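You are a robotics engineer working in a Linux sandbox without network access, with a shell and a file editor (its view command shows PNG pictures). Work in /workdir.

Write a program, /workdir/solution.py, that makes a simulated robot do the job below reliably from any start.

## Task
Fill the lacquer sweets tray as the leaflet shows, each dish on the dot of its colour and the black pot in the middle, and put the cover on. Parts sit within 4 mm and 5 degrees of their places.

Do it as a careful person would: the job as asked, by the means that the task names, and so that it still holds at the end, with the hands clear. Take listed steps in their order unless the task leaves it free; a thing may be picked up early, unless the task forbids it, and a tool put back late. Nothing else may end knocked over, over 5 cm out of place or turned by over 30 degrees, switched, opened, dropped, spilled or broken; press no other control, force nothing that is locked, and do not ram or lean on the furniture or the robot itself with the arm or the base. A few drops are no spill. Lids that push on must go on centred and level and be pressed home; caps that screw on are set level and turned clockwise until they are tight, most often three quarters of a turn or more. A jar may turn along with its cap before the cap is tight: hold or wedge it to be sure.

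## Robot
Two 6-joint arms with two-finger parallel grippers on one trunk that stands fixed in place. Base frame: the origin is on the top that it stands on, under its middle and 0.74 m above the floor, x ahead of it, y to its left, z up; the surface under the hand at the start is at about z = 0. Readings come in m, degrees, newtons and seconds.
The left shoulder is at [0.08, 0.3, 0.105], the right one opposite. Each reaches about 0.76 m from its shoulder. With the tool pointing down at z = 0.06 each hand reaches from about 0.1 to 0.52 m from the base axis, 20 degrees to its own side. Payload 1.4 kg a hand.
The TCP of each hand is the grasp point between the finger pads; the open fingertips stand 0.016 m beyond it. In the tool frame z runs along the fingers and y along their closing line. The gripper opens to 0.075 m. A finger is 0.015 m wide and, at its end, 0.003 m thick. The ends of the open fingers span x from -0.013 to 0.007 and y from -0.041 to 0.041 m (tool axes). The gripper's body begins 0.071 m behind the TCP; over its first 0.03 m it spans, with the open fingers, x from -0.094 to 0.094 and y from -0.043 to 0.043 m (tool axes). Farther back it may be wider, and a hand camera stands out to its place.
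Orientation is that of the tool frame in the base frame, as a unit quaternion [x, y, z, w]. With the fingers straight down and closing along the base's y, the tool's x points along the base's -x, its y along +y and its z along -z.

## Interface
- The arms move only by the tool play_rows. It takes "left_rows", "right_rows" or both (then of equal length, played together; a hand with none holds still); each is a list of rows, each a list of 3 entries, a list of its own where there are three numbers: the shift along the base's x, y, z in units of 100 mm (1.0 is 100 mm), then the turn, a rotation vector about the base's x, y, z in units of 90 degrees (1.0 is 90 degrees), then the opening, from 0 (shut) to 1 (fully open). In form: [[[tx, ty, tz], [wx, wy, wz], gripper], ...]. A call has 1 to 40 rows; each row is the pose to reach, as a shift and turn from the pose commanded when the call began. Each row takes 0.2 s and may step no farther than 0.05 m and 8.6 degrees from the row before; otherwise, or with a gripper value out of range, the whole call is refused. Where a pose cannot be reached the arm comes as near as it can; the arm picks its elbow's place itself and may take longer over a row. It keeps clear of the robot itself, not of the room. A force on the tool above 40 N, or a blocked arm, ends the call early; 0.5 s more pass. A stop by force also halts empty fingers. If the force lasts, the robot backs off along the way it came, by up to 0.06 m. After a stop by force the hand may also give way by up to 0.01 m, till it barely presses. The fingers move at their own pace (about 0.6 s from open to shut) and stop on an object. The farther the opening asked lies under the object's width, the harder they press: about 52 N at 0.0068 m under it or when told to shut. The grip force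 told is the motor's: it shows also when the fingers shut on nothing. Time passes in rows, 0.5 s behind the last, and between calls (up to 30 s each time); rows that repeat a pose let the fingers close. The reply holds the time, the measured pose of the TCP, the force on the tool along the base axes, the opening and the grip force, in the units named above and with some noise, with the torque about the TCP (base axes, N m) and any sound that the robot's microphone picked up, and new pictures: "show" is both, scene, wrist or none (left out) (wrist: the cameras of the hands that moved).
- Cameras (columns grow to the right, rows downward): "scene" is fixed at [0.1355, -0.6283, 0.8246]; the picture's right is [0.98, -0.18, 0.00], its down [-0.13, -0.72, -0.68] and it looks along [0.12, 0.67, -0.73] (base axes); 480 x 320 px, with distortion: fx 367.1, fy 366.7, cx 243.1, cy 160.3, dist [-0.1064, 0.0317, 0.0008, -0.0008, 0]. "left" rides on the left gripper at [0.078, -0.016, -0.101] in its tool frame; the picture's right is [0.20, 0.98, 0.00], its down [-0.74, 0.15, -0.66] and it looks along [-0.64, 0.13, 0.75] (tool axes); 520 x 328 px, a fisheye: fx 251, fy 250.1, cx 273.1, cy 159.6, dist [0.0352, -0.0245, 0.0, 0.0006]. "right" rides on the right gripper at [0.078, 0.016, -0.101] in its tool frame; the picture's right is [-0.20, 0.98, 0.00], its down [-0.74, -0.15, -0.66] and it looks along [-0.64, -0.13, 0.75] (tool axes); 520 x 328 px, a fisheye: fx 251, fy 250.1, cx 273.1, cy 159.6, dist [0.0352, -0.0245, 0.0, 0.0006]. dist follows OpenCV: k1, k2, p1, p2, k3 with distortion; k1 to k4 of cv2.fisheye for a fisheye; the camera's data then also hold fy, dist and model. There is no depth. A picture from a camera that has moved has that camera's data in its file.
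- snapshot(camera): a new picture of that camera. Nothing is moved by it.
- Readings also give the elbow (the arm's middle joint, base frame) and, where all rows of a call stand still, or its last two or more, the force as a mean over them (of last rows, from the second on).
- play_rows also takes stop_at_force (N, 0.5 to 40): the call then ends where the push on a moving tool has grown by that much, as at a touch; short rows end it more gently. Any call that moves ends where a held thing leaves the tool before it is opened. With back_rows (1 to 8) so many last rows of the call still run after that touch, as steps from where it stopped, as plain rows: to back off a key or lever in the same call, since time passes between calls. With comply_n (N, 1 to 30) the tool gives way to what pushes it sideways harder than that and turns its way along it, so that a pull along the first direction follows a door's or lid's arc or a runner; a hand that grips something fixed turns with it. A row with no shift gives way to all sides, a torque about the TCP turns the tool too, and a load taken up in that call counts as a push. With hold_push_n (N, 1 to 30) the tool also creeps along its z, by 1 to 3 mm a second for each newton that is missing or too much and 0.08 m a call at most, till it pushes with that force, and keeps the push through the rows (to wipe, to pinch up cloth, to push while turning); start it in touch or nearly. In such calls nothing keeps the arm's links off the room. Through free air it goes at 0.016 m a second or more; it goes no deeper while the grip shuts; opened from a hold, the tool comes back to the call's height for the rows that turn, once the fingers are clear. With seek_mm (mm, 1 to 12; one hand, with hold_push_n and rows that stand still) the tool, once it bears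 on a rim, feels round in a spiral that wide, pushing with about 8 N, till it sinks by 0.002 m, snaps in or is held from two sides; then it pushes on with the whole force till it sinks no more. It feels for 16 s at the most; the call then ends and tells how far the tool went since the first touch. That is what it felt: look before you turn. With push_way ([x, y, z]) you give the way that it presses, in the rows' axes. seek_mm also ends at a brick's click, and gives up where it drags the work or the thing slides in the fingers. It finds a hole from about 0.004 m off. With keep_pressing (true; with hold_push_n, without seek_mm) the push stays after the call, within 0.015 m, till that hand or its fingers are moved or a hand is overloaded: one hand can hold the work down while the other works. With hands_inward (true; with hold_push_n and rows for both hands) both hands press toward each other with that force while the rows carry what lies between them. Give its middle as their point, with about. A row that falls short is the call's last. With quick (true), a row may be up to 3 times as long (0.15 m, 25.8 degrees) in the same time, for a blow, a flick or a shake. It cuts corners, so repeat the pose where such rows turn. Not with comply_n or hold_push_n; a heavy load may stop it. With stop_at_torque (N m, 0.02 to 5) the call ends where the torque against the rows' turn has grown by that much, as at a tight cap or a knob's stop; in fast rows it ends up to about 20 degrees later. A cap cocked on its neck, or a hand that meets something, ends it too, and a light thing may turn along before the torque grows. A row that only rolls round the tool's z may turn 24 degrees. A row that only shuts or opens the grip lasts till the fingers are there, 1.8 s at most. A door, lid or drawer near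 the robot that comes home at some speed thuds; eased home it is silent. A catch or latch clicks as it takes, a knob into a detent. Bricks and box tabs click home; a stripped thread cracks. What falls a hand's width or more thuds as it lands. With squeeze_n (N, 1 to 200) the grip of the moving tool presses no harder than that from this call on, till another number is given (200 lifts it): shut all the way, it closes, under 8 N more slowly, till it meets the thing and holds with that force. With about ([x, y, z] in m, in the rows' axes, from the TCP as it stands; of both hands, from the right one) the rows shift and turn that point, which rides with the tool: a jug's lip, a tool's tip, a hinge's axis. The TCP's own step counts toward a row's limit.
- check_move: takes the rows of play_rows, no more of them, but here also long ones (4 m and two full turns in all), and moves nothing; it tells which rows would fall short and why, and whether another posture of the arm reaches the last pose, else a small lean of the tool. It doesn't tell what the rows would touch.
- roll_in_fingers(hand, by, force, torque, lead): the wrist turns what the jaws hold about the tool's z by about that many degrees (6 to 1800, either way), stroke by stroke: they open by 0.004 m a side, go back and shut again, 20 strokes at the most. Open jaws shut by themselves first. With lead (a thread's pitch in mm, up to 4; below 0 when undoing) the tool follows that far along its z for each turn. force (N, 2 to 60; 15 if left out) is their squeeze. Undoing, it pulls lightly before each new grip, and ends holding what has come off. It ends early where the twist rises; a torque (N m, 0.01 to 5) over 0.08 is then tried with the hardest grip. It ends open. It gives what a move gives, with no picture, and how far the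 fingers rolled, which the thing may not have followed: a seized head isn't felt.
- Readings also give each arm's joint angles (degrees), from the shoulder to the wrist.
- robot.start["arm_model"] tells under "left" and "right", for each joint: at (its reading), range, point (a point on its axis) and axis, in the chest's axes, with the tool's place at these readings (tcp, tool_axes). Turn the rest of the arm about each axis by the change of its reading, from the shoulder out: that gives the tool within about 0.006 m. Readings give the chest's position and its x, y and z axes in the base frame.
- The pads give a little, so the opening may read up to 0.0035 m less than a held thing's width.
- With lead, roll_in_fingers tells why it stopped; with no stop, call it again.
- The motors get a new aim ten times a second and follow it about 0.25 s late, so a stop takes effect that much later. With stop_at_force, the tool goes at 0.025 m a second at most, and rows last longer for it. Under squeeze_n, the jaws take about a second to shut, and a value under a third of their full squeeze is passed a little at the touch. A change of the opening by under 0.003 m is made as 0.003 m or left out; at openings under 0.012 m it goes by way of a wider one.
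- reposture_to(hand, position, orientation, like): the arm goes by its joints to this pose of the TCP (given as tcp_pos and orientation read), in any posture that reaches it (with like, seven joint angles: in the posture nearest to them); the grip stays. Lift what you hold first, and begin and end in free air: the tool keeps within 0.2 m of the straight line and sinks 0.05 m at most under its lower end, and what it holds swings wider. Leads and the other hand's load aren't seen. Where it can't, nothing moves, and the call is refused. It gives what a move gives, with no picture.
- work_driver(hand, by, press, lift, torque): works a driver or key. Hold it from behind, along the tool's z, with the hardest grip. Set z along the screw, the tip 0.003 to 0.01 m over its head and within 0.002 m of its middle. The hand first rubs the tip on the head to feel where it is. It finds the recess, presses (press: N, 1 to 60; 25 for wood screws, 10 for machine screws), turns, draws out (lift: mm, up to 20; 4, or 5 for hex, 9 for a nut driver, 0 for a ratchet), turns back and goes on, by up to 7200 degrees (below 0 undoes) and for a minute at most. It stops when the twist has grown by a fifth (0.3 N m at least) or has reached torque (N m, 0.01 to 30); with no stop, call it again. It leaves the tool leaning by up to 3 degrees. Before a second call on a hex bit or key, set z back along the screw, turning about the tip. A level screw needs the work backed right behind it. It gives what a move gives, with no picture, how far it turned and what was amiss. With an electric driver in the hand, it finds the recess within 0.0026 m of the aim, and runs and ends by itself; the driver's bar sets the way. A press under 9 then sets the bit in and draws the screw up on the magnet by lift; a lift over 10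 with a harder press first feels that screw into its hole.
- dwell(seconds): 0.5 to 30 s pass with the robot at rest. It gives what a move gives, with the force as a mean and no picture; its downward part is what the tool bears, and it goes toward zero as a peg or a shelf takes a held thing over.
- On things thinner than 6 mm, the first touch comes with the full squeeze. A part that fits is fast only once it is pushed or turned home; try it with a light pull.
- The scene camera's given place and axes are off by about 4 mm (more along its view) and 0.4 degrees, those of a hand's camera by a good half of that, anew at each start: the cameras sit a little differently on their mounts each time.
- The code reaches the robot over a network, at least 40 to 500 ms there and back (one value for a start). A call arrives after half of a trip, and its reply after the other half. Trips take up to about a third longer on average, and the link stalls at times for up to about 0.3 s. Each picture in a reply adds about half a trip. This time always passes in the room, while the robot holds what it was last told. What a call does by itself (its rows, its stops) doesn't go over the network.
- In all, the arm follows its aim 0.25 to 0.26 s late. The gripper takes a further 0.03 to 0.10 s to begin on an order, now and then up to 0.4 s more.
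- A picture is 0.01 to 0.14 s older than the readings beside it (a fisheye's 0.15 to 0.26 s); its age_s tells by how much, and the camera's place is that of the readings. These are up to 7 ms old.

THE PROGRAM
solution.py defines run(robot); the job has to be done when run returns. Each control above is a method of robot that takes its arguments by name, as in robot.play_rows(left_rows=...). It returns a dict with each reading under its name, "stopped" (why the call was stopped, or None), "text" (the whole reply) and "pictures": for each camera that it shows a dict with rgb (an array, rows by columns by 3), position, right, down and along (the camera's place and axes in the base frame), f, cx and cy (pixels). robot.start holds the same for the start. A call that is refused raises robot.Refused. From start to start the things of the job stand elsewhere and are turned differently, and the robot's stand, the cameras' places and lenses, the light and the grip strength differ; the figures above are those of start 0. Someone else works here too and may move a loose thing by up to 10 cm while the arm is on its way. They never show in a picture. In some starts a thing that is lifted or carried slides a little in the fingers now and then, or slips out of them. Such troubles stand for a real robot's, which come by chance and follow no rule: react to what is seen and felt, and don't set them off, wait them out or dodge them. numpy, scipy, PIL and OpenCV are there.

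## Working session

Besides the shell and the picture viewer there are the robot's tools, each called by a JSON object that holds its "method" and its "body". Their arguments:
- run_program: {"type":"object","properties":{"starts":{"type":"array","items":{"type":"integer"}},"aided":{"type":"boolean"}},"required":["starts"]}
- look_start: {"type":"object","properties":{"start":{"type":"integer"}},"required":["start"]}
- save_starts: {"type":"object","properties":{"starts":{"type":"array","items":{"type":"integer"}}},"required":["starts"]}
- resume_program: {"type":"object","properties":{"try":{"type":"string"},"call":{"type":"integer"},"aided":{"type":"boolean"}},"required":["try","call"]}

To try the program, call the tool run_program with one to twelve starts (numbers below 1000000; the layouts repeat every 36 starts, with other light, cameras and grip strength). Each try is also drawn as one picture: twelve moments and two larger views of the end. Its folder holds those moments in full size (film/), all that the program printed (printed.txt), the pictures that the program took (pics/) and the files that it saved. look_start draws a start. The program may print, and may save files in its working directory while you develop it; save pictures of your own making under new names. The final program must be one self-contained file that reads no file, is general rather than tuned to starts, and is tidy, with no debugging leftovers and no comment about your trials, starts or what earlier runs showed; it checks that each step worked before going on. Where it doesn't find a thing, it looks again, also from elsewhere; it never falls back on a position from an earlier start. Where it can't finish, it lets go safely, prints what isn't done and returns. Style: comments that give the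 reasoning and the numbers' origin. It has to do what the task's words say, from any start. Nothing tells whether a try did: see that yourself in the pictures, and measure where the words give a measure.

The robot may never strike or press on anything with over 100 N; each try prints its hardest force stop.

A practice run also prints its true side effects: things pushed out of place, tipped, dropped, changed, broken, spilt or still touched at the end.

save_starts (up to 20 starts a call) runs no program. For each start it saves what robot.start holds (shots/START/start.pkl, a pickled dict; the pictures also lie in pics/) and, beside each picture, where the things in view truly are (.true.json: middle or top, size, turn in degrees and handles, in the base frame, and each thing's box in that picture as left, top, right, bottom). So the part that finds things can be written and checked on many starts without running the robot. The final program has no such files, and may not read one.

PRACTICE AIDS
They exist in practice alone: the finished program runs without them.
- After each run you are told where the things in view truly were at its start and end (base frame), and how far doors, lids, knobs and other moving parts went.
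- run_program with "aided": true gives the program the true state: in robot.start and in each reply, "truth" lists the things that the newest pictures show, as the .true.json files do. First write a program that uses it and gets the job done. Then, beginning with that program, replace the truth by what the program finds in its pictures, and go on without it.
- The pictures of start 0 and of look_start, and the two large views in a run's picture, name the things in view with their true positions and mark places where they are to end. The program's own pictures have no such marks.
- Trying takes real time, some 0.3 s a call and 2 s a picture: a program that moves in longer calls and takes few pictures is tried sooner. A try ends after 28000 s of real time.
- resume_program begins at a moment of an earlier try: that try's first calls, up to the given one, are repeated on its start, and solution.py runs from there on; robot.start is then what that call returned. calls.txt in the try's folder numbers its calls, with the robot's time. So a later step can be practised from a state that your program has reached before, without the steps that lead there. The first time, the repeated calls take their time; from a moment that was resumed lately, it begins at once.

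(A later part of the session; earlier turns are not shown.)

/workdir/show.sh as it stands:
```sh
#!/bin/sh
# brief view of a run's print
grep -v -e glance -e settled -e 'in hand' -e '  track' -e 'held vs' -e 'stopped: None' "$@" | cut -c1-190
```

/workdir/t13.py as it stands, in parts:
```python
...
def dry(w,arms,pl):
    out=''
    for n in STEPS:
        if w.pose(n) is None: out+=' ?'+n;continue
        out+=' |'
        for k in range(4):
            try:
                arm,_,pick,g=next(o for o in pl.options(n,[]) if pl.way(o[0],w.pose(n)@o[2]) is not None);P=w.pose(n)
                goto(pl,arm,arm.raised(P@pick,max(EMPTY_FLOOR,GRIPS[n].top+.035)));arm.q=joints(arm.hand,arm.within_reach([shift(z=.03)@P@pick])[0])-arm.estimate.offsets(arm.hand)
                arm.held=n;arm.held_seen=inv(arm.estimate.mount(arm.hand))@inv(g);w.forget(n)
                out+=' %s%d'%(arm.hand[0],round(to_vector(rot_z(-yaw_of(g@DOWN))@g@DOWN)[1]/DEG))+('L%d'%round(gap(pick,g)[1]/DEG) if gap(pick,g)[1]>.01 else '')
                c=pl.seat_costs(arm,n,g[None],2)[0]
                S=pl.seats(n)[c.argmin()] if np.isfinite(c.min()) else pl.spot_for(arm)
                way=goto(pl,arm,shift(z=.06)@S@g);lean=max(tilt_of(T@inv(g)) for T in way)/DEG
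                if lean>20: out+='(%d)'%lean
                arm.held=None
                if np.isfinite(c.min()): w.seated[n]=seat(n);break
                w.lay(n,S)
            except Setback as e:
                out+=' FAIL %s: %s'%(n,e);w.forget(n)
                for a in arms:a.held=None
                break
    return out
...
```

```bash
cd /workdir && (timeout 500 python3 t13.py 0 1 2 3 4 5 6 7 8 > /tmp/a.txt 2>&1 & timeout 500 python3 t13.py 9 10 11 12 13 14 15 16 17 > /tmp/b.txt 2>&1; wait; cat /tmp/a.txt /tmp/b.txt | cut -c1-200)
```

```text
Traceback (most recent call last):
  File "/workdir/t13.py", line 49, in <module>
    t0=time.time();o=dry(*setup(i));print('%2d %2.0fs'%(i,time.time()-t0),o,flush=True)
                     ~~~^^^^^^^^^^^
  File "/workdir/t13.py", line 36, in dry
    S=pl.seats(n)[c.argmin()] if np.isfinite(c.min()) else pl.spot_for(arm)
                                                           ~~~~~~~~~~~^^^^^
  File "/workdir/parts/70_plan.py", line 185, in spot_for
    poses = spots @ arm.grip.stance @ arm.grasp()
                    ^^^^^^^^^^^^^^^
AttributeError: 'NoneType' object has no attribute 'stance'
Traceback (most recent call last):
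  File "/workdir/t13.py", line 49, in <module>
    t0=time.time();o=dry(*setup(i));print('%2d %2.0fs'%(i,time.time()-t0),o,flush=True)
                     ~~~^^^^^^^^^^^
  File "/workdir/t13.py", line 36, in dry
    S=pl.seats(n)[c.argmin()] if np.isfinite(c.min()) else pl.spot_for(arm)
                                                           ~~~~~~~~~~~^^^^^
  File "/workdir/parts/70_plan.py", line 185, in spot_for
    poses = spots @ arm.grip.stance @ arm.grasp()
                    ^^^^^^^^^^^^^^^
AttributeError: 'NoneType' object has no attribute 'stance'
```

```bash
cd /workdir && sed -i 's/arm.held=n;arm.held_seen/arm.held=n;arm.grip=GRIPS[n];arm.held_seen/' t13.py && (OMP_NUM_THREADS=1 timeout 550 python3 t13.py $(seq 0 17) > /tmp/a.txt 2>&1 & OMP_NUM_THREADS=1 timeout 550 python3 t13.py $(seq 18 35) > /tmp/b.txt 2>&1; wait; cat /tmp/a.txt /tmp/b.txt | cut -c1-200)
```

```text
 0  5s  | l5 l0 | l0 | l0 | l0 | l0 | r10L5 | l-20 | r-20
 1  7s  | l-15 | l0 | l0 l0 | l0 l0 ?white | l0 | l0 | r10 l0
 2  8s  | l-30 | l0 | l10 | l-15 l0 | l0 | l-5L5 | l0 | r-10 l5
 3  4s  | l-5 | l-10 | l0 l0 | l0 | l15 | r5L5 | r-15 | r5(20)
 4  3s  | l0 | l0 | l0 | l0 | l0 | r0 | l0 | r-20
 5  6s  | l0 | l0 | l-10 | l0 l-5 | l-10 | r-25 | l-10 | r0 l5
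 6  5s  | r0 | l-10 | l-35 | l0 r-10 | l5 | r0 l-15 | r10 | r-15
 7  6s  | l0 | l20 | l5L5 | l0 | l0 | l-10 | l5 | r5 l0
 8  8s  | l5 | l-5 | l-5 l0 | l-5 | l-20L5 l0 | l-10 | l10 | r0 l5
 9  9s  | l0 | l0 l0 | l0 | l0 | l5 | r0 l0 | l-25 | r0 l5
10  8s  | l-5 | l-15 l0 | l-10L10 | l0 | l0 | r5 | l-15 | r0 l5
11  4s  | l0 | l0 | l5 l0 | l10L5 | l-5L5 | l0 | l0 | l10L5
12  4s  | l0 | l-15 | l-10 | l0 | l5 | r0 | l0 | r-10
13  5s  | r-5 | r0 | r5 | l0 | l5 r0 | r0 | r5 | r0
14  4s  | l0 | l-5 | l0 r-10 | l-10 | l-15 | r0 r-20 | l-15 | r-25
15  4s  | r10 | r-15 | r-5 | l-35 r0 | r-5 | r0 | r-20 | r5
16  8s  | l-5 l-5 | l-15 | r0 | l0 | l0 r-5 | r25 r0 | l30 | r10
17  4s  | r0 | l0 | l25 | l-20 | l0 | r0 l-10 | l10(22) | r15
18  3s  | l-15 | l0 ?orange | l0 | l0 | r20 | l-10 | r-15
19  5s  | r0 | r0 | l0 r5 | l0 r-5 | l0 | r-10 | l-35 | r5(21)
20  6s  | r-5 | r0 r0 | r-5 | r-5 | r0 | r0 r0 | l5 r5 | r5
21  6s  | r-20 | l-10L5 | l0 | l0 | l-10 r-5 | r20 | l5 | r-10
22  5s  | r5 | l0 l-10 | l0 l0 | l-5 | r5 | r0 | l0 | r0
23  9s  | l0 l0 | l0L5 | l-5 l0 | l0 | l15L5 | l-5 | l-25 | r0 l5
24  5s  | r0 | l-25 r10(24) | r0 | l5 | l0 r0 | r0 | r15(25) | r0
25  5s  | r10 | l-5 | r-10 | l0 l-5 | l-5 | r0 | l-10 | r0
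26  6s  | l0 | l0 | l0 | l10 l0 | l-5 ?blue | l-10 | r5 l5(20)
27  7s  | r5 r0 | r0 | r0 | l0 r0 | l-20 | r0 r0 | r-20 | r0
28  4s  | r-15 | l0 r-5 | l-10 | l-25 | l-15 | r5 l0 | l-20 | r-15
29  5s  | r0 | r5 | r-5 | l0L5 | l0 r0 | r10 | l-20 | r10(30)
30  4s  | l-10 | l-10 | l0 l0 | l-10 | l10 | r0 | r-25 | r-10
31  5s  | r0 | l0 l-10 | r-20 | l-5 | r0 | r0 r0 | l-25 | r0
32  5s  | r0 | l5 | l0 | l-5 | l0 | r0 | l0 | r0
33  4s  | r0 r-15 | l-25 | l-5 | l-15 | r5 | r-5 | l-15 | r10
34  4s  | l-5 | l-10 | l-25 | l-10 | l-25 | r5 r0 r-15 | l-25 | r-20
35  3s  | r20(20) | l0 r15 | r-15 | l5 | r-10 | r-5 | l-25 | r15
```

{"method": "run_program", "body": {"starts": [0,6,14,16,4,7,9,10], "aided": true}}

```text
start 0: the program ran to its end; ended at 671 s after 461 calls; force stops 0; side effects: none; picture: runs/019_start0/film.png
truly, at the start (base frame, m): lacquer sweets tray middle [0.349, 0.096, 0.012], turned -87.0 degrees; red sweets dish middle [0.184, 0.213, 0.018], turned -88.0 degrees; yellow sweets dish middle [0.142, 0.032, 0.018], turned 138.0 degrees; green sweets dish middle [0.294, 0.319, 0.018], turned -100.0 degrees; orange sweets dish middle [0.44, 0.314, 0.018], turned -154.0 degrees; blue sweets dish middle [0.068, -0.151, 0.018], turned 24.0 degrees; white sweets dish middle [0.183, 0.416, 0.018], turned -77.0 degrees; melon seed pot middle [0.55, 0.141, 0.028], turned -99.0 degrees; lacquer cover middle [0.4, -0.198, 0.045], turned -112.0 degrees; leaflet middle [0.706, 0.05, 0.133], turned -93.0 degrees
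truly, at the end (base frame, m): lacquer sweets tray middle [0.349, 0.096, 0.012], turned -87.0 degrees; red sweets dish middle [0.407, 0.1, 0.026], turned -86.0 degrees; yellow sweets dish middle [0.374, 0.149, 0.026], turned -26.0 degrees; green sweets dish middle [0.316, 0.144, 0.026], turned 34.0 degrees; orange sweets dish middle [0.292, 0.093, 0.026], turned 94.0 degrees; blue sweets dish middle [0.323, 0.045, 0.026], turned 154.0 degrees; white sweets dish middle [0.383, 0.048, 0.026], turned -147.0 degrees; melon seed pot middle [0.35, 0.096, 0.036], turned -147.0 degrees; lacquer cover middle [0.349, 0.095, 0.053], turned 33.0 degrees
blue: left hand out of reach, approached as far as the arm can
blue: no grip reaches both the part and its place
blue: it did not go down into its place
blue: it did not go down into its place
blue: it did not go down into its place
The tray is filled and covered.
cpu 79 real 1108

start 6: the program ran to its end; ended at 482 s after 303 calls; force stops 0; side effects: none; picture: runs/019_start6/film.png
truly, at the start (base frame, m): lacquer sweets tray middle [0.434, -0.026, 0.012], turned 88.0 degrees; red sweets dish middle [0.499, 0.218, 0.018], turned -102.0 degrees; yellow sweets dish middle [0.118, -0.12, 0.018], turned -41.0 degrees; green sweets dish middle [0.461, 0.321, 0.018], turned -171.0 degrees; orange sweets dish middle [0.301, 0.256, 0.018], turned -1.0 degrees; blue sweets dish middle [0.294, -0.261, 0.018], turned -141.0 degrees; white sweets dish middle [0.201, 0.369, 0.018], turned 162.0 degrees; melon seed pot middle [0.101, 0.111, 0.028], turned -161.0 degrees; lacquer cover middle [0.472, -0.4, 0.045], turned 86.0 degrees; leaflet middle [0.728, 0.045, 0.133], turned -98.0 degrees
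truly, at the end (base frame, m): lacquer sweets tray middle [0.434, -0.026, 0.012], turned 87.0 degrees; red sweets dish middle [0.376, -0.022, 0.026], turned 88.0 degrees; yellow sweets dish middle [0.402, -0.075, 0.026], turned 148.0 degrees; green sweets dish middle [0.46, -0.077, 0.026], turned -153.0 degrees; orange sweets dish middle [0.492, -0.029, 0.026], turned -93.0 degrees; blue sweets dish middle [0.465, 0.023, 0.026], turned -33.0 degrees; white sweets dish middle [0.407, 0.026, 0.026], turned 27.0 degrees; melon seed pot middle [0.434, -0.026, 0.036], turned -153.0 degrees; lacquer cover middle [0.434, -0.025, 0.053], turned -33.0 degrees
blue: the blue has moved
The tray is filled and covered.
cpu 69 real 815

start 14: the program ran to its end; ended at 566 s after 342 calls; force stops 0; side effects: none; picture: runs/019_start14/film.png
truly, at the start (base frame, m): lacquer sweets tray middle [0.437, 0.019, 0.012], turned 2.0 degrees; red sweets dish middle [0.124, 0.061, 0.018], turned -105.0 degrees; yellow sweets dish middle [0.235, 0.018, 0.018], turned -56.0 degrees; green sweets dish middle [0.398, 0.441, 0.018], turned 106.0 degrees; orange sweets dish middle [0.505, 0.356, 0.018], turned 73.0 degrees; blue sweets dish middle [0.296, -0.378, 0.018], turned -57.0 degrees; white sweets dish middle [0.269, 0.362, 0.018], turned 109.0 degrees; melon seed pot middle [0.42, 0.196, 0.028], turned -68.0 degrees; lacquer cover middle [0.597, -0.273, 0.045], turned 172.0 degrees; leaflet middle [0.722, 0.097, 0.133], turned -75.0 degrees
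truly, at the end (base frame, m): lacquer sweets tray middle [0.437, 0.019, 0.012], turned 2.0 degrees; red sweets dish middle [0.434, 0.078, 0.026], turned 2.0 degrees; yellow sweets dish middle [0.386, 0.047, 0.026], turned 63.0 degrees; green sweets dish middle [0.388, -0.01, 0.026], turned 122.0 degrees; orange sweets dish middle [0.438, -0.039, 0.026], turned -178.0 degrees; blue sweets dish middle [0.488, -0.009, 0.026], turned -119.0 degrees; white sweets dish middle [0.487, 0.051, 0.026], turned -58.0 degrees; melon seed pot middle [0.436, 0.019, 0.036], turned -119.0 degrees; lacquer cover middle [0.436, 0.02, 0.053], turned -179.0 degrees
blue: the place cannot be reached with this grip
pot: the pot has moved
The tray is filled and covered.
cpu 69 real 926

start 16: the program ran to its end; ended at 720 s after 440 calls; force stops 0; side effects: none; picture: runs/019_start16/film.png
truly, at the start (base frame, m): lacquer sweets tray middle [0.387, -0.006, 0.012], turned -83.0 degrees; red sweets dish middle [0.471, 0.266, 0.018], turned 105.0 degrees; yellow sweets dish middle [0.158, -0.141, 0.018], turned 83.0 degrees; green sweets dish middle [0.41, 0.396, 0.018], turned 96.0 degrees; orange sweets dish middle [0.166, 0.046, 0.018], turned 110.0 degrees; blue sweets dish middle [0.172, -0.309, 0.018], turned 163.0 degrees; white sweets dish middle [0.293, 0.217, 0.018], turned 63.0 degrees; melon seed pot middle [0.167, 0.307, 0.028], turned -165.0 degrees; lacquer cover middle [0.446, -0.287, 0.045], turned -75.0 degrees; leaflet middle [0.722, 0.087, 0.133], turned -98.0 degrees
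truly, at the end (base frame, m): lacquer sweets tray middle [0.387, -0.005, 0.012], turned -83.0 degrees; red sweets dish middle [0.445, 0.003, 0.026], turned -82.0 degrees; yellow sweets dish middle [0.409, 0.05, 0.026], turned -23.0 degrees; green sweets dish middle [0.351, 0.04, 0.026], turned 38.0 degrees; orange sweets dish middle [0.329, -0.012, 0.026], turned 98.0 degrees; blue sweets dish middle [0.364, -0.059, 0.026], turned 157.0 degrees; white sweets dish middle [0.424, -0.051, 0.026], turned -142.0 degrees; melon seed pot middle [0.388, -0.005, 0.036], turned 37.0 degrees; lacquer cover middle [0.387, -0.004, 0.053], turned -23.0 degrees
red: the place cannot be reached with this grip
red: the tray has moved
white: something was in the way
white: something was in the way
blue: it slipped out of the fingers
pot: it did not go down into its place
The tray is filled and covered.
cpu 84 real 1192

start 4: the program ran to its end; ended at 453 s after 253 calls; force stops 0; side effects: none; picture: runs/019_start4/film.png
truly, at the start (base frame, m): lacquer sweets tray middle [0.37, 0.087, 0.012], turned -91.0 degrees; red sweets dish middle [0.185, 0.009, 0.018], turned -30.0 degrees; yellow sweets dish middle [0.13, -0.115, 0.018], turned 24.0 degrees; green sweets dish middle [0.368, 0.502, 0.018], turned 44.0 degrees; orange sweets dish middle [0.377, 0.279, 0.018], turned 88.0 degrees; blue sweets dish middle [0.251, -0.212, 0.018], turned -59.0 degrees; white sweets dish middle [0.205, 0.45, 0.018], turned 87.0 degrees; melon seed pot middle [0.495, 0.329, 0.028], turned 70.0 degrees; lacquer cover middle [0.462, -0.213, 0.045], turned -100.0 degrees; leaflet middle [0.738, 0.15, 0.133], turned -81.0 degrees
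truly, at the end (base frame, m): lacquer sweets tray middle [0.37, 0.087, 0.012], turned -91.0 degrees; red sweets dish middle [0.429, 0.087, 0.026], turned -91.0 degrees; yellow sweets dish middle [0.4, 0.137, 0.026], turned -31.0 degrees; green sweets dish middle [0.341, 0.138, 0.026], turned 29.0 degrees; orange sweets dish middle [0.312, 0.089, 0.026], turned 89.0 degrees; blue sweets dish middle [0.341, 0.036, 0.026], turned 149.0 degrees; white sweets dish middle [0.399, 0.036, 0.026], turned -151.0 degrees; melon seed pot middle [0.371, 0.088, 0.036], turned -31.0 degrees; lacquer cover middle [0.37, 0.086, 0.053], turned 29.0 degrees
The tray is filled and covered.
cpu 61 real 798

start 7: the program ran to its end; ended at 453 s after 268 calls; force stops 0; side effects: none; picture: runs/019_start7/film.png
truly, at the start (base frame, m): lacquer sweets tray middle [0.383, 0.2, 0.012], turned -89.0 degrees; red sweets dish middle [0.184, 0.387, 0.018], turned -155.0 degrees; yellow sweets dish middle [0.204, 0.043, 0.018], turned -56.0 degrees; green sweets dish middle [0.115, 0.499, 0.018], turned 147.0 degrees; orange sweets dish middle [0.556, 0.126, 0.018], turned -115.0 degrees; blue sweets dish middle [0.291, -0.143, 0.018], turned 75.0 degrees; white sweets dish middle [0.22, 0.262, 0.018], turned -99.0 degrees; melon seed pot middle [0.542, 0.446, 0.028], turned -160.0 degrees; lacquer cover middle [0.499, -0.151, 0.045], turned -176.0 degrees; leaflet middle [0.724, 0.233, 0.133], turned -91.0 degrees
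truly, at the end (base frame, m): lacquer sweets tray middle [0.383, 0.2, 0.012], turned -89.0 degrees; red sweets dish middle [0.442, 0.2, 0.026], turned -89.0 degrees; yellow sweets dish middle [0.41, 0.25, 0.026], turned -30.0 degrees; green sweets dish middle [0.353, 0.249, 0.026], turned 31.0 degrees; orange sweets dish middle [0.325, 0.198, 0.026], turned 91.0 degrees; blue sweets dish middle [0.354, 0.149, 0.026], turned 151.0 degrees; white sweets dish middle [0.412, 0.149, 0.026], turned -149.0 degrees; melon seed pot middle [0.382, 0.2, 0.036], turned -29.0 degrees; lacquer cover middle [0.383, 0.2, 0.053], turned 151.0 degrees
The tray is filled and covered.
cpu 62 real 787

start 9: the program ran to its end; ended at 491 s after 323 calls; force stops 0; side effects: none; picture: runs/019_start9/film.png
truly, at the start (base frame, m): lacquer sweets tray middle [0.339, 0.118, 0.012], turned 97.0 degrees; red sweets dish middle [0.14, 0.492, 0.018], turned 24.0 degrees; yellow sweets dish middle [0.147, 0.009, 0.018], turned 115.0 degrees; green sweets dish middle [0.303, 0.355, 0.018], turned -87.0 degrees; orange sweets dish middle [0.422, 0.481, 0.018], turned -70.0 degrees; blue sweets dish middle [0.249, -0.271, 0.018], turned -159.0 degrees; white sweets dish middle [0.549, 0.24, 0.018], turned -90.0 degrees; melon seed pot middle [0.557, 0.072, 0.028], turned 79.0 degrees; lacquer cover middle [0.458, -0.173, 0.045], turned 16.0 degrees; leaflet middle [0.738, 0.071, 0.133], turned -85.0 degrees
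truly, at the end (base frame, m): lacquer sweets tray middle [0.339, 0.118, 0.012], turned 97.0 degrees; red sweets dish middle [0.281, 0.112, 0.026], turned 96.0 degrees; yellow sweets dish middle [0.316, 0.065, 0.026], turned 157.0 degrees; green sweets dish middle [0.375, 0.072, 0.026], turned -143.0 degrees; orange sweets dish middle [0.397, 0.126, 0.026], turned -83.0 degrees; blue sweets dish middle [0.361, 0.173, 0.026], turned -23.0 degrees; white sweets dish middle [0.305, 0.165, 0.026], turned 38.0 degrees; melon seed pot middle [0.339, 0.118, 0.036], turned 156.0 degrees; lacquer cover middle [0.339, 0.119, 0.053], turned 96.0 degrees
yellow: the yellow has moved
blue: it slipped out of the fingers
pot: the pot is no longer there
pot: the pot is no longer there
pot: the pot is no longer there
The tray is filled and covered.
cpu 70 real 834

start 10: the program ran to its end; ended at 336 s after 223 calls; force stops 0; side effects: none; picture: runs/019_start10/film.png
truly, at the start (base frame, m): lacquer sweets tray middle [0.357, 0.117, 0.012], turned -88.0 degrees; red sweets dish middle [0.555, 0.39, 0.018], turned 165.0 degrees; yellow sweets dish middle [0.161, -0.003, 0.018], turned -155.0 degrees; green sweets dish middle [0.362, 0.337, 0.018], turned 96.0 degrees; orange sweets dish middle [0.564, 0.103, 0.018], turned 76.0 degrees; blue sweets dish middle [0.263, -0.272, 0.018], turned 93.0 degrees; white sweets dish middle [0.16, 0.122, 0.018], turned -85.0 degrees; melon seed pot middle [0.554, 0.285, 0.028], turned -4.0 degrees; lacquer cover middle [0.464, -0.189, 0.045], turned -77.0 degrees; leaflet middle [0.739, 0.143, 0.133], turned -85.0 degrees
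truly, at the end (base frame, m): lacquer sweets tray middle [0.358, 0.117, 0.012], turned -88.0 degrees; red sweets dish middle [0.416, 0.12, 0.026], turned -88.0 degrees; yellow sweets dish middle [0.385, 0.168, 0.026], turned -28.0 degrees; green sweets dish middle [0.326, 0.166, 0.026], turned 32.0 degrees; orange sweets dish middle [0.3, 0.115, 0.026], turned 91.0 degrees; blue sweets dish middle [0.179, -0.306, 0.018], turned 93.0 degrees; white sweets dish middle [0.389, 0.068, 0.026], turned -148.0 degrees; melon seed pot middle [0.554, 0.285, 0.028], turned -4.0 degrees; lacquer cover middle [0.464, -0.189, 0.045], turned -77.0 degrees
blue: no grip reaches both the part and its place
blue: no grip reaches both the part and its place
blue: no grip reaches both the part and its place
blue: no grip reaches both the part and its place
blue: no grip reaches both the part and its place
blue: no grip reaches both the part and its place
Not in place: blue, pot, cover
cpu 71 real 587
```

```bash
cd /workdir && ./show.sh runs/019_start10/diag.txt | tail -32; echo; ./show.sh runs/019_start0/diag.txt | sed -n '/pick blue/,$p' | head -70
```

```text
192   286 ** inspect white seated TRUE [ -0.3  -0.2   0.5] yaw -0 tilt 0
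194   293 == pick blue right tilt 0 lean 0 open 75 dev [  0.0] at [251.5 -277.6   0.0] ptilt 0 q [ 18.2 -12.5 136.5  55.9  -0.0 -74.5]
198   300    find blue False sup 0.96 amt 131 match 0.83 [  0.1  -0.4  92.6][166.6 -311.3   0.5]
198   300    RELAID blue [ -0.2  -0.3  -0.4][-28.8  87.1   0.5]
198   300 !! blue: the blue has moved
198   300 !! blue: no grip reaches both the part and its place
200   305    find blue False sup 0.89 amt  88 match 0.78 [ -0.0   0.2  92.9][166.2 -311.1  -1.6]
200   305 !! blue: no grip reaches both the part and its place
202   308    find blue False sup 0.86 amt  85 match 0.80 [ -0.1   0.2  92.9][166.1 -311.0  -1.2]
202   308 !! blue: no grip reaches both the part and its place
204   310    find blue False sup 0.87 amt  87 match 0.79 [  0.0   0.4  92.7][166.1 -311.1  -1.1]
204   310 !! blue: no grip reaches both the part and its place
206   313    find blue False sup 0.82 amt  82 match 0.80 [  0.1   0.4  93.1][166.3 -311.1  -1.5]
206   313 !! blue: no grip reaches both the part and its place
208   315    find blue False sup 0.85 amt  85 match 0.80 [ -0.1   0.2  92.9][166.3 -311.0  -0.6]
208   315 !! blue: no grip reaches both the part and its place
210   318    find blue False sup 0.86 amt  86 match 0.80 [ -0.0   0.3  93.0][166.5 -311.1  -1.3]
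210   318 !! blue: no grip reaches both the part and its place
212   320    find blue False sup 0.86 amt  86 match 0.80 [  0.0   0.3  92.9][166.4 -311.1  -1.0]
212   320 !! blue: no grip reaches both the part and its place
214   322    find blue False sup 0.88 amt  88 match 0.81 [ -0.0   0.3  93.1][166.5 -311.3  -1.3]
214   322 !! blue: no grip reaches both the part and its place
216   325    find blue False sup 0.85 amt  85 match 0.79 [  0.0   0.3  93.0][166.3 -311.3  -0.6]
216   325 !! blue: no grip reaches both the part and its place
218   327    find blue False sup 0.85 amt  87 match 0.79 [ -0.1   0.3  92.6][166.9 -311.5  -1.8]
218   327 !! blue: no grip reaches both the part and its place
220   330    find blue False sup 0.91 amt  96 match 0.80 [ -0.1   0.3  93.1][167.1 -311.4  -1.0]
220   330 !! blue: no grip reaches both the part and its place
222   332    find blue False sup 0.86 amt  91 match 0.80 [ -0.1   0.2  93.1][167.0 -311.4  -1.0]
222   332 !! blue: no grip reaches both the part and its place
223   336 !! Not in place: blue, pot, cover
223   336 !! cpu 71 real 587

224   332 == pick blue left tilt 25 lean 0 open 75 dev [  6.0] at [ 73.6 -158.2   0.0] ptilt 0 q [-75.0  36.6  85.4  53.6  24.6 -100.3]
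227   358    play left {} stopped: left hand out of reach, approached a width 74.6 F [  1.8  -4.9   0.9] [ -0.3  -0.2   0.3][  3.3   1.1  -5.7]
227   358 !! blue: left hand out of reach, approached as far as the arm can
228   358    check left 0.075 row 29: the arm would meet the robot's body; short by 0.011 m and 0.0 degrees; no clear posture reaches the last pose from here; i
229   358    check left 0.075 row 29: the arm would meet the robot's body; short by 0.008 m and 0.0 degrees; no clear posture reaches the last pose from here; i
230   358    check left 0.075 row 29: the arm would meet the robot's body; short by 0.01 m and 0.0 degrees; no clear posture reaches the last pose from here; it
231   358    check left 0.066 row 29: the arm would meet the robot's body; short by 0.011 m and 0.0 degrees; no clear posture reaches the last pose from here; i
232   358    check left 0.075 row 29: the arm would meet the robot's body; short by 0.01 m and 0.0 degrees; no clear posture reaches the last pose from here; it
235   371    check right 0.075 row 28: the arm would meet the robot's body; short by 0.003 m and 0.0 degrees; no clear posture reaches the last pose from here)
236   371    check left 0.075 row 29: the arm would meet the robot's body; short by 0.014 m and 0.0 degrees; no clear posture reaches the last pose from here; i
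237   371    check left 0.075 row 29: the arm would meet the robot's body; short by 0.008 m and 0.0 degrees; no clear posture reaches the last pose from here; i
238   371    check left 0.075 row 29: the arm would meet the robot's body; short by 0.013 m and 0.0 degrees; no clear posture reaches the last pose from here)
239   371    check right 0.075 row 29: the arm would meet the robot's body; short by 0.015 m and 0.0 degrees; no clear posture reaches the last pose from here)
240   371    check right 0.075 row 28: the arm would meet the robot's body; short by 0.003 m and 0.0 degrees; no clear posture reaches the last pose from here)
241   371    check left 0.075 row 29: the arm would meet the robot's body; short by 0.015 m and 0.0 degrees; no clear posture reaches the last pose from here)
242   371    check left 0.075 row 29: the arm would meet the robot's body; short by 0.012 m and 0.0 degrees; no clear posture reaches the last pose from here)
243   371    check right 0.075 row 29: the arm would meet the robot's body; short by 0.015 m and 0.0 degrees; no clear posture reaches the last pose from here)
244   371    check left 0.066 row 29: the arm would meet the robot's body; short by 0.011 m and 0.0 degrees; no clear posture reaches the last pose from here; i
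245   371    check right 0.075 row 28: the arm would meet the robot's body; short by 0.004 m and 0.0 degrees; no clear posture reaches the last pose from here)
246   371    check left 0.066 row 29: the arm would meet the robot's body; short by 0.014 m and 0.0 degrees; no clear posture reaches the last pose from here; i
247   371    check right 0.075 row 28: the arm would meet the robot's body; short by 0.004 m and 0.0 degrees; no clear posture reaches the last pose from here)
248   371    check left 0.066 row 29: the arm would meet the robot's body; short by 0.013 m and 0.0 degrees; no clear posture reaches the last pose from here)
249   371    check left 0.075 row 29: the arm would meet the robot's body; short by 0.007 m and 0.0 degrees; no clear posture reaches the last pose from here; i
250   371    check left 0.075 row 29: the arm would meet the robot's body; short by 0.008 m and 0.0 degrees; no clear posture reaches the last pose from here; i
251   371    check right 0.075 row 28: the arm would meet the robot's body; short by 0.005 m and 0.0 degrees; no clear posture reaches the last pose from here)
252   371    check left 0.075 row 29: the arm would meet the robot's body; short by 0.011 m and 0.0 degrees; no clear posture reaches the last pose from here; i
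253   371    check left 0.075 row 29: the arm would meet the robot's body; short by 0.017 m and 0.0 degrees; no clear posture reaches the last pose from here)
254   371    check left 0.066 row 29: the arm would meet the robot's body; short by 0.015 m and 0.0 degrees; no clear posture reaches the last pose from here)
255   371    check left 0.075 row 29: the arm would meet the robot's body; short by 0.01 m and 0.0 degrees; no clear posture reaches the last pose from here; it
256   371    check left 0.066 row 29: the arm would meet the robot's body; short by 0.012 m and 0.0 degrees; no clear posture reaches the last pose from here)
257   371    check left 0.075 row 29: the arm would meet the robot's body; short by 0.01 m and 0.0 degrees; no clear posture reaches the last pose from here; it
258   371    check right 0.075 row 28: the arm would meet the robot's body; short by 0.003 m and 0.0 degrees; no clear posture reaches the last pose from here)
259   371    check left 0.075 row 29: the arm would meet the robot's body; short by 0.013 m and 0.0 degrees; no clear posture reaches the last pose from here; i
260   371    check left 0.075 row 29: the arm would meet the robot's body; short by 0.007 m and 0.0 degrees; no clear posture reaches the last pose from here; i
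261   371    check left 0.075 row 30: the arm would meet the robot's body; short by 0.021 m and 0.0 degrees; no clear posture reaches the last pose from here; i
262   371    check right 0.066 row 28: the arm would meet the robot's body; short by 0.005 m and 0.0 degrees; no clear posture reaches the last pose from here)
263   371    check right 0.075 row 28: the arm would meet the robot's body; short by 0.004 m and 0.0 degrees; no clear posture reaches the last pose from here)
264   371    check right 0.075 row 28: the arm would meet the robot's body; short by 0.004 m and 0.0 degrees; no clear posture reaches the last pose from here)
265   371    check right 0.075 row 29: the arm would meet the robot's body; short by 0.016 m and 0.0 degrees; no clear posture reaches the last pose from here)
266   371    check left 0.075 row 29: the arm would meet the robot's body; short by 0.012 m and 0.0 degrees; no clear posture reaches the last pose from here; i
267   371    check left 0.075 row 29: the arm would meet the robot's body; short by 0.01 m and 0.0 degrees; no clear posture reaches the last pose from here; it
268   371    check right 0.075 row 28: the arm would meet the robot's body; short by 0.006 m and 0.0 degrees; no clear posture reaches the last pose from here)
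269   371    check right 0.075 row 28: the arm would meet the robot's body; short by 0.004 m and 0.0 degrees; no clear posture reaches the last pose from here)
270   371    check right 0.066 row 28: the arm would meet the robot's body; short by 0.003 m and 0.0 degrees; no clear posture reaches the last pose from here)
271   371    check right 0.075 row 29: the arm would meet the robot's body; short by 0.012 m and 0.0 degrees; no clear posture reaches the last pose from here)
272   371    check right 0.075 row 30: the arm would meet the robot's body; short by 0.022 m and 0.0 degrees; no clear posture reaches the last pose from here)
273   371    check left 0.066 row 29: the arm would meet the robot's body; short by 0.017 m and 0.0 degrees; no clear posture reaches the last pose from here)
274   371    check left 0.075 row 29: the arm would meet the robot's body; short by 0.018 m and 0.0 degrees; no clear posture reaches the last pose from here; i
275   371    check left 0.075 row 29: the arm would meet the robot's body; short by 0.006 m and 0.0 degrees; no clear posture reaches the last pose from here; i
276   371    check right 0.075 row 28: the arm would meet the robot's body; short by 0.005 m and 0.0 degrees; no clear posture reaches the last pose from here)
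277   371    check left 0.075 row 29: the arm would meet the robot's body; short by 0.009 m and 0.0 degrees; no clear posture reaches the last pose from here; i
278   371    check left 0.075 row 29: the arm would meet the robot's body; short by 0.007 m and 0.0 degrees; no clear posture reaches the last pose from here)
279   371    check left 0.075 row 29: the arm would meet the robot's body; short by 0.014 m and 0.0 degrees; no clear posture reaches the last pose from here; i
280   371    check left 0.075 row 29: the arm would meet the robot's body; short by 0.009 m and 0.0 degrees; no clear posture reaches the last pose from here; i
281   371    check left 0.066 row 29: the arm would meet the robot's body; short by 0.01 m and 0.0 degrees; no clear posture reaches the last pose from here; it
282   371    check right 0.075 row 29: the arm would meet the robot's body; short by 0.013 m and 0.0 degrees; no clear posture reaches the last pose from here)
283   371    check right 0.066 row 28: the arm would meet the robot's body; short by 0.004 m and 0.0 degrees; no clear posture reaches the last pose from here)
284   371    check left 0.075 row 29: the arm would meet the robot's body; short by 0.011 m and 0.0 degrees; no clear posture reaches the last pose from here; i
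285   371    check left 0.075 row 29: the arm would meet the robot's body; short by 0.005 m and 0.0 degrees; no clear posture reaches the last pose from here; i
286   371    check right 0.066 row 28: the arm would meet the robot's body; short by 0.004 m and 0.0 degrees; no clear posture reaches the last pose from here)
287   371    check left 0.075 row 29: the arm would meet the robot's body; short by 0.012 m and 0.0 degrees; no clear posture reaches the last pose from here)
288   371    check right 0.075 row 29: the arm would meet the robot's body; short by 0.016 m and 0.0 degrees; no clear posture reaches the last pose from here)
289   371    check right 0.075 row 28: the arm would meet the robot's body; short by 0.004 m and 0.0 degrees; no clear posture reaches the last pose from here)
289   371 !! blue: no grip reaches both the part and its place
291   397    find blue False sup 0.80 amt 122 match 0.85 [ -0.6  -1.0  23.9][ 77.1 -152.2   0.3]
292   397    check right 0.075 row 27: the arm would meet the robot's body; short by 0.006 m and 0.0 degrees; no clear posture reaches the last pose from here)
294   405    check left 0.075 row 29: the arm would meet the robot's body; short by 0.004 m and 0.0 degrees; no clear posture reaches the last pose from here; i
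295   405    check right 0.075 row 29: the arm would meet the robot's body; short by 0.015 m and 0.0 degrees; no clear posture reaches the last pose from here)
296   405    check left 0.075 row 30: the arm would meet the robot's body; short by 0.026 m and 0.0 degrees; no clear posture reaches the last pose from here; i
297   405    check left 0.075 row 30: the arm would meet the robot's body; short by 0.012 m and 0.0 degrees; no clear posture reaches the last pose from here; i
```

View /workdir/runs/019_start10/film.png

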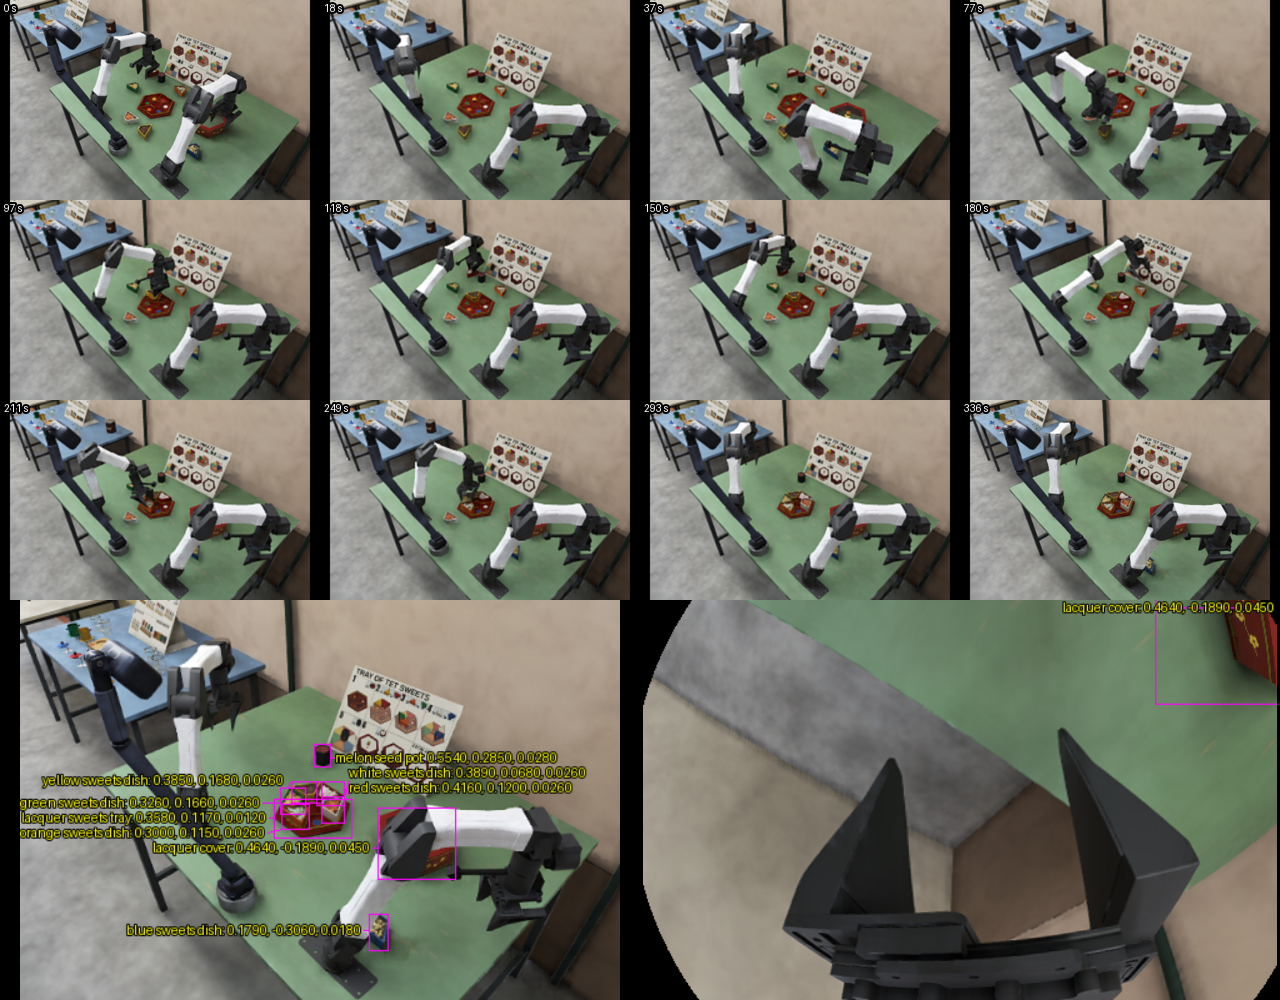

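```bash
cd /workdir && grep -v 'check left\|check right\|glance' runs/019_start0/diag.txt | awk '$1>297' | cut -c1-170 | sed -n '1,200p' | grep -v 'settled' | head -75
```

```text
312   405 == pick blue right tilt 5 lean 0 open 75 dev [  0.0] at [ 76.5 -152.0   0.0] ptilt 0 q [ 67.4 -13.8 138.7  58.7  -3.4  43.0]
314   417    track blue sup 0.95 amt 133 match 0.99 [ -0.1  -0.8   0.4][ -0.9  -1.8  -0.4]
316   420    track blue sup 0.97 amt 142 match 0.97 [ -0.6  -1.1  -0.4][  1.7   1.0   0.0]
318   425    play right {'stop_at_force': 15} stopped: None width 74.9 F [ -0.5  -0.8   1.6] [  0.3   0.1   0.2][ -0.8  -1.0  -1.1]
320   429    play right {'squeeze_n': 30} stopped: None width 55.4 F [ -0.4  -2.2   0.1] 
321   429    in hand FRESH sup 0.73 amt 110 [  0.2  -0.8   0.2][ -0.2   1.5  -0.8]
322   431 == insert blue
324   437    track tray sup 0.72 amt 129 match 0.57 [  0.3   0.7  -0.5][ -0.2   1.2   8.7]
324   437    held vs seat [  1.0  -0.5  -0.0][ -1.2   0.1  61.6] TRUE [ -1.3  -0.5  60.5] yaw 0 tilt 2
325   439    play right {'stop_at_force': 15} stopped: None width 55.4 F [  3.1   7.1   1.2] [ -0.3  -0.5  -0.1][ -0.2   0.3   2.0]
327   440    track tray sup 0.68 amt 137 match 0.58 [ -0.0  -0.0  -0.0][ -1.2  -0.5   2.4]
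327   440    held vs seat [  0.1  -0.2   0.1][ -1.2   0.0  43.3] TRUE [ -1.8   0.4  43.5] yaw 0 tilt 1
328   444    play right {'stop_at_force': 15} stopped: None width 55.4 F [  0.3  -0.3   0.9] [  0.3  -0.2  -0.2][ -1.0  -1.1  -3.0]
330   445    track tray sup 0.60 amt 105 match 0.56 [  0.4  -0.1  -0.2][ -0.2   1.3   0.4]
330   445    held vs seat [  0.0  -0.2   0.2][ -0.1  -1.3  21.5] TRUE [ -0.9  -1.4  21.5] yaw 1 tilt 1
331   447    play right {'stop_at_force': 15} stopped: None width 55.4 F [ -2.2  -4.3  -1.6] [ -0.1  -0.2  -0.2][ -0.1   0.2  -0.3]
332   449    play right {'stop_at_force': 15} stopped: stopped in row 4 (right hand): the f width 55.4 F [ -3.7  -6.1  -1.5] [  0.9   1.6   0.6][  5.6  -1.0 -13.5]
333   449    track tray sup 0.59 amt 104 match 0.51 [ -1.1   0.3   0.6][  0.6   1.3   1.1]
333   449    held vs seat [ -1.0   1.7  -0.8][ -4.1  -3.1  12.2] TRUE [ -4.9  -2.3  10.5] yaw 0 tilt 3
333   449 !! blue: it did not go down into its place
334   452 == insert blue
337   454    track tray sup 0.72 amt 142 match 0.56 [ -1.3   0.5   0.4][  0.4  -0.0   1.9]
337   454    held vs seat [ -0.4   0.1  -0.3][ -0.5  -2.3  70.7] TRUE [ -1.8  -1.9  70.5] yaw 1 tilt 1
338   457    play right {'stop_at_force': 15} stopped: None width 55.4 F [  2.5   4.4  -0.2] [ -0.1   0.1   0.3][ -0.7   0.8   1.3]
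340   458    track tray sup 0.66 amt 132 match 0.55 [ -0.9   0.4   0.2][ -0.7  -0.1   2.6]
340   458    held vs seat [ -0.0   0.2  -0.2][ -0.7  -1.2  44.6] TRUE [ -2.2  -1.0  44.5] yaw 1 tilt 1
341   461    play right {'stop_at_force': 15} stopped: None width 55.4 F [ -0.6  -1.9   1.0] [ -0.0   0.2   0.1][  0.0  -0.1  -1.4]
343   463    track tray sup 0.59 amt 102 match 0.54 [ -0.9   0.4   0.1][ -1.1   0.1   1.4]
343   463    held vs seat [  0.3  -0.1   0.1][ -1.5  -0.4  21.2] TRUE [ -3.6  -0.5  21.5] yaw 1 tilt 1
344   465    play right {'stop_at_force': 15} stopped: None width 55.4 F [ -1.3  -0.2   1.0] [ -0.2  -0.1  -0.2][  1.4  -0.5  -0.8]
348   471    play right {'stop_at_force': 15} stopped: None width 55.4 F [ -1.1  -1.0   9.0] [  1.0   0.7   0.8][  2.4  -1.5  -9.1]
349   471    track tray sup 0.60 amt 109 match 0.52 [ -0.9   0.1   0.0][ -1.2  -1.6  -0.1]
349   471    held vs seat [ -1.3   0.8  -0.6][ -4.6  -3.2   8.6] TRUE [ -5.8  -2.8   8.5] yaw 0 tilt 2
349   471 !! blue: it did not go down into its place
350   473 == insert blue
352   475    track tray sup 0.74 amt 134 match 0.58 [ -0.8   0.6   0.0][  1.3   1.7   3.0]
352   475    held vs seat [ -0.3  -0.1  -0.3][ -1.9   0.5  70.4] TRUE [ -4.0   0.4  70.5] yaw 1 tilt 1
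353   478    play right {'stop_at_force': 15} stopped: None width 55.4 F [  2.6   2.6   0.1] [ -0.1  -0.1   0.0][  1.0   1.6   0.3]
355   479    track tray sup 0.64 amt 132 match 0.54 [ -0.8   0.3   0.4][ -1.7  -1.6   2.1]
355   479    held vs seat [ -0.2   0.1  -0.3][ -2.5  -1.4  45.6] TRUE [ -5.4  -1.4  46.5] yaw 1 tilt 1
356   482    play right {'stop_at_force': 15} stopped: None width 55.4 F [  1.1   1.6   0.7] [ -0.0   0.0  -0.0][ -0.0  -1.1  -0.6]
360   486    track tray sup 0.60 amt 105 match 0.53 [ -0.4   0.4   0.1][ -1.1   0.0   2.4]
360   486    held vs seat [  0.4  -0.1  -0.1][ -0.4   0.3  19.4] TRUE [ -2.7  -0.1  19.5] yaw 1 tilt 1
361   488    play right {'stop_at_force': 15} stopped: None width 55.4 F [  0.7   0.4  -0.6] [ -0.1  -0.1   0.0][ -0.4   0.2  -0.7]
363   492    play right {'stop_at_force': 15} stopped: stopped in row 5 (right hand): the f width 55.4 F [ -4.7  -6.5  -1.0] [  1.0   1.1   1.1][  3.9  -1.8  -9.4]
364   492    track tray sup 0.58 amt 102 match 0.50 [ -0.2   0.1  -0.3][  0.5   0.9  -0.2]
364   492    held vs seat [ -1.2   1.1  -0.7][ -3.8  -3.5   9.0] TRUE [ -5.3  -3.7   8.5] yaw 0 tilt 2
364   492 !! blue: it did not go down into its place
365   494 == set down blue
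369   505    play right {'stop_at_force': 15} stopped: None width 55.4 F [  1.0   1.1   0.7] [  0.2  -0.3  -0.3][  0.3  -1.0  -0.9]
370   506    play right {'stop_at_force': 15} stopped: None width 55.4 F [  1.0   2.4   9.5] [  0.2  -0.4  -0.3][ -0.3   0.3  -4.0]
373   511    track blue sup 0.96 amt 139 match 0.98 [ -0.4  -0.5   0.3][  0.1  -1.7  -0.2]
375   518 == pick blue left tilt 0 lean 0 open 75 dev [  0.0] at [170.2 -76.5   0.0] ptilt 0 q [-79.5  30.0  87.2  62.8   0.0  80.2]
377   525    track blue sup 0.76 amt 112 match 0.77 [ -0.3   0.2   0.1][ -1.5  -4.7   1.5]
379   528    track blue sup 0.87 amt 137 match 0.82 [ -0.6   0.7   0.4][ -2.1  -1.7   1.5]
381   532    play left {'stop_at_force': 15} stopped: None width 74.6 F [ -0.4  -0.7   2.0] [  0.0   0.5  -0.4][ -0.3   0.5  -0.7]
382   535    play left {'squeeze_n': 30} stopped: None width 55.7 F [ -1.0   3.8  -0.6] 
383   535    in hand FRESH sup 0.66 amt 107 [ -0.3  -1.3  -0.3][ -0.1  -1.4  -1.3]
384   537 == insert blue
386   542    track tray sup 0.76 amt 133 match 0.57 [  0.2  -1.3   0.1][ -0.6  -2.2   2.3]
386   542    held vs seat [ -0.2  -0.1  -0.2][ -3.8   0.5  68.7] TRUE [ -3.6  -0.5  69.5] yaw 0 tilt 1
387   545    play left {'stop_at_force': 15} stopped: None width 55.7 F [  4.6  -3.4   0.1] [ -0.3   0.8   0.1][ -1.0  -0.1   1.9]
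389   546    track tray sup 0.75 amt 148 match 0.60 [  0.1  -1.1   0.0][  0.5   0.2   1.4]
389   546    held vs seat [ -0.3  -0.3   0.2][ -0.0  -0.6  42.9] TRUE [  0.9  -0.5  44.5] yaw 1 tilt 1
390   549    play left {'stop_at_force': 15} stopped: None width 55.7 F [  2.3  -2.7   0.2] [ -0.1  -0.4  -0.1][ -0.5  -0.2  -0.7]
391   549    track tray sup 0.65 amt 131 match 0.64 [ -0.2  -1.0  -0.1][  0.6   0.5   0.3]
391   549    held vs seat [ -0.2   0.3   0.3][ -0.6  -0.3  21.9] TRUE [  0.0  -1.0  23.5] yaw 1 tilt 1
392   552    play left {'stop_at_force': 15} stopped: None width 55.4 F [  3.6  -2.9   0.7] [ -0.0  -0.2  -0.2][  0.1   0.0  -0.1]
393   554    play left {'stop_at_force': 15} stopped: None width 55.4 F [  0.4   0.0   1.6] [  0.1  -0.6  -0.2][  0.0  -0.3  -2.4]
394   554    track tray sup 0.71 amt 124 match 0.47 [ -0.6  -0.7  -0.3][  0.7  -0.6  -0.0]
394   554    held vs seat [ -0.1   0.8   0.5][ -1.0  -0.5   0.8] TRUE [  0.0  -1.0   2.5] yaw 1 tilt 1
397   559    track tray sup 0.76 amt 185 match 0.58 [  0.0  -0.7  -0.1][  0.7  -0.3   1.0]
397   559    track blue sup 0.95 amt 137 match 0.48 [ -2.0   1.5   0.3][ -1.1  -1.3  -3.8]
397   559    in seat blue sup 0.92 amt 134 match 0.48 [  0.1  -0.3   0.4][  0.5  -0.4  -1.5]
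397   559 ** inspect blue seated TRUE [  0.0  -1.0   0.5] yaw 1 tilt 0
```

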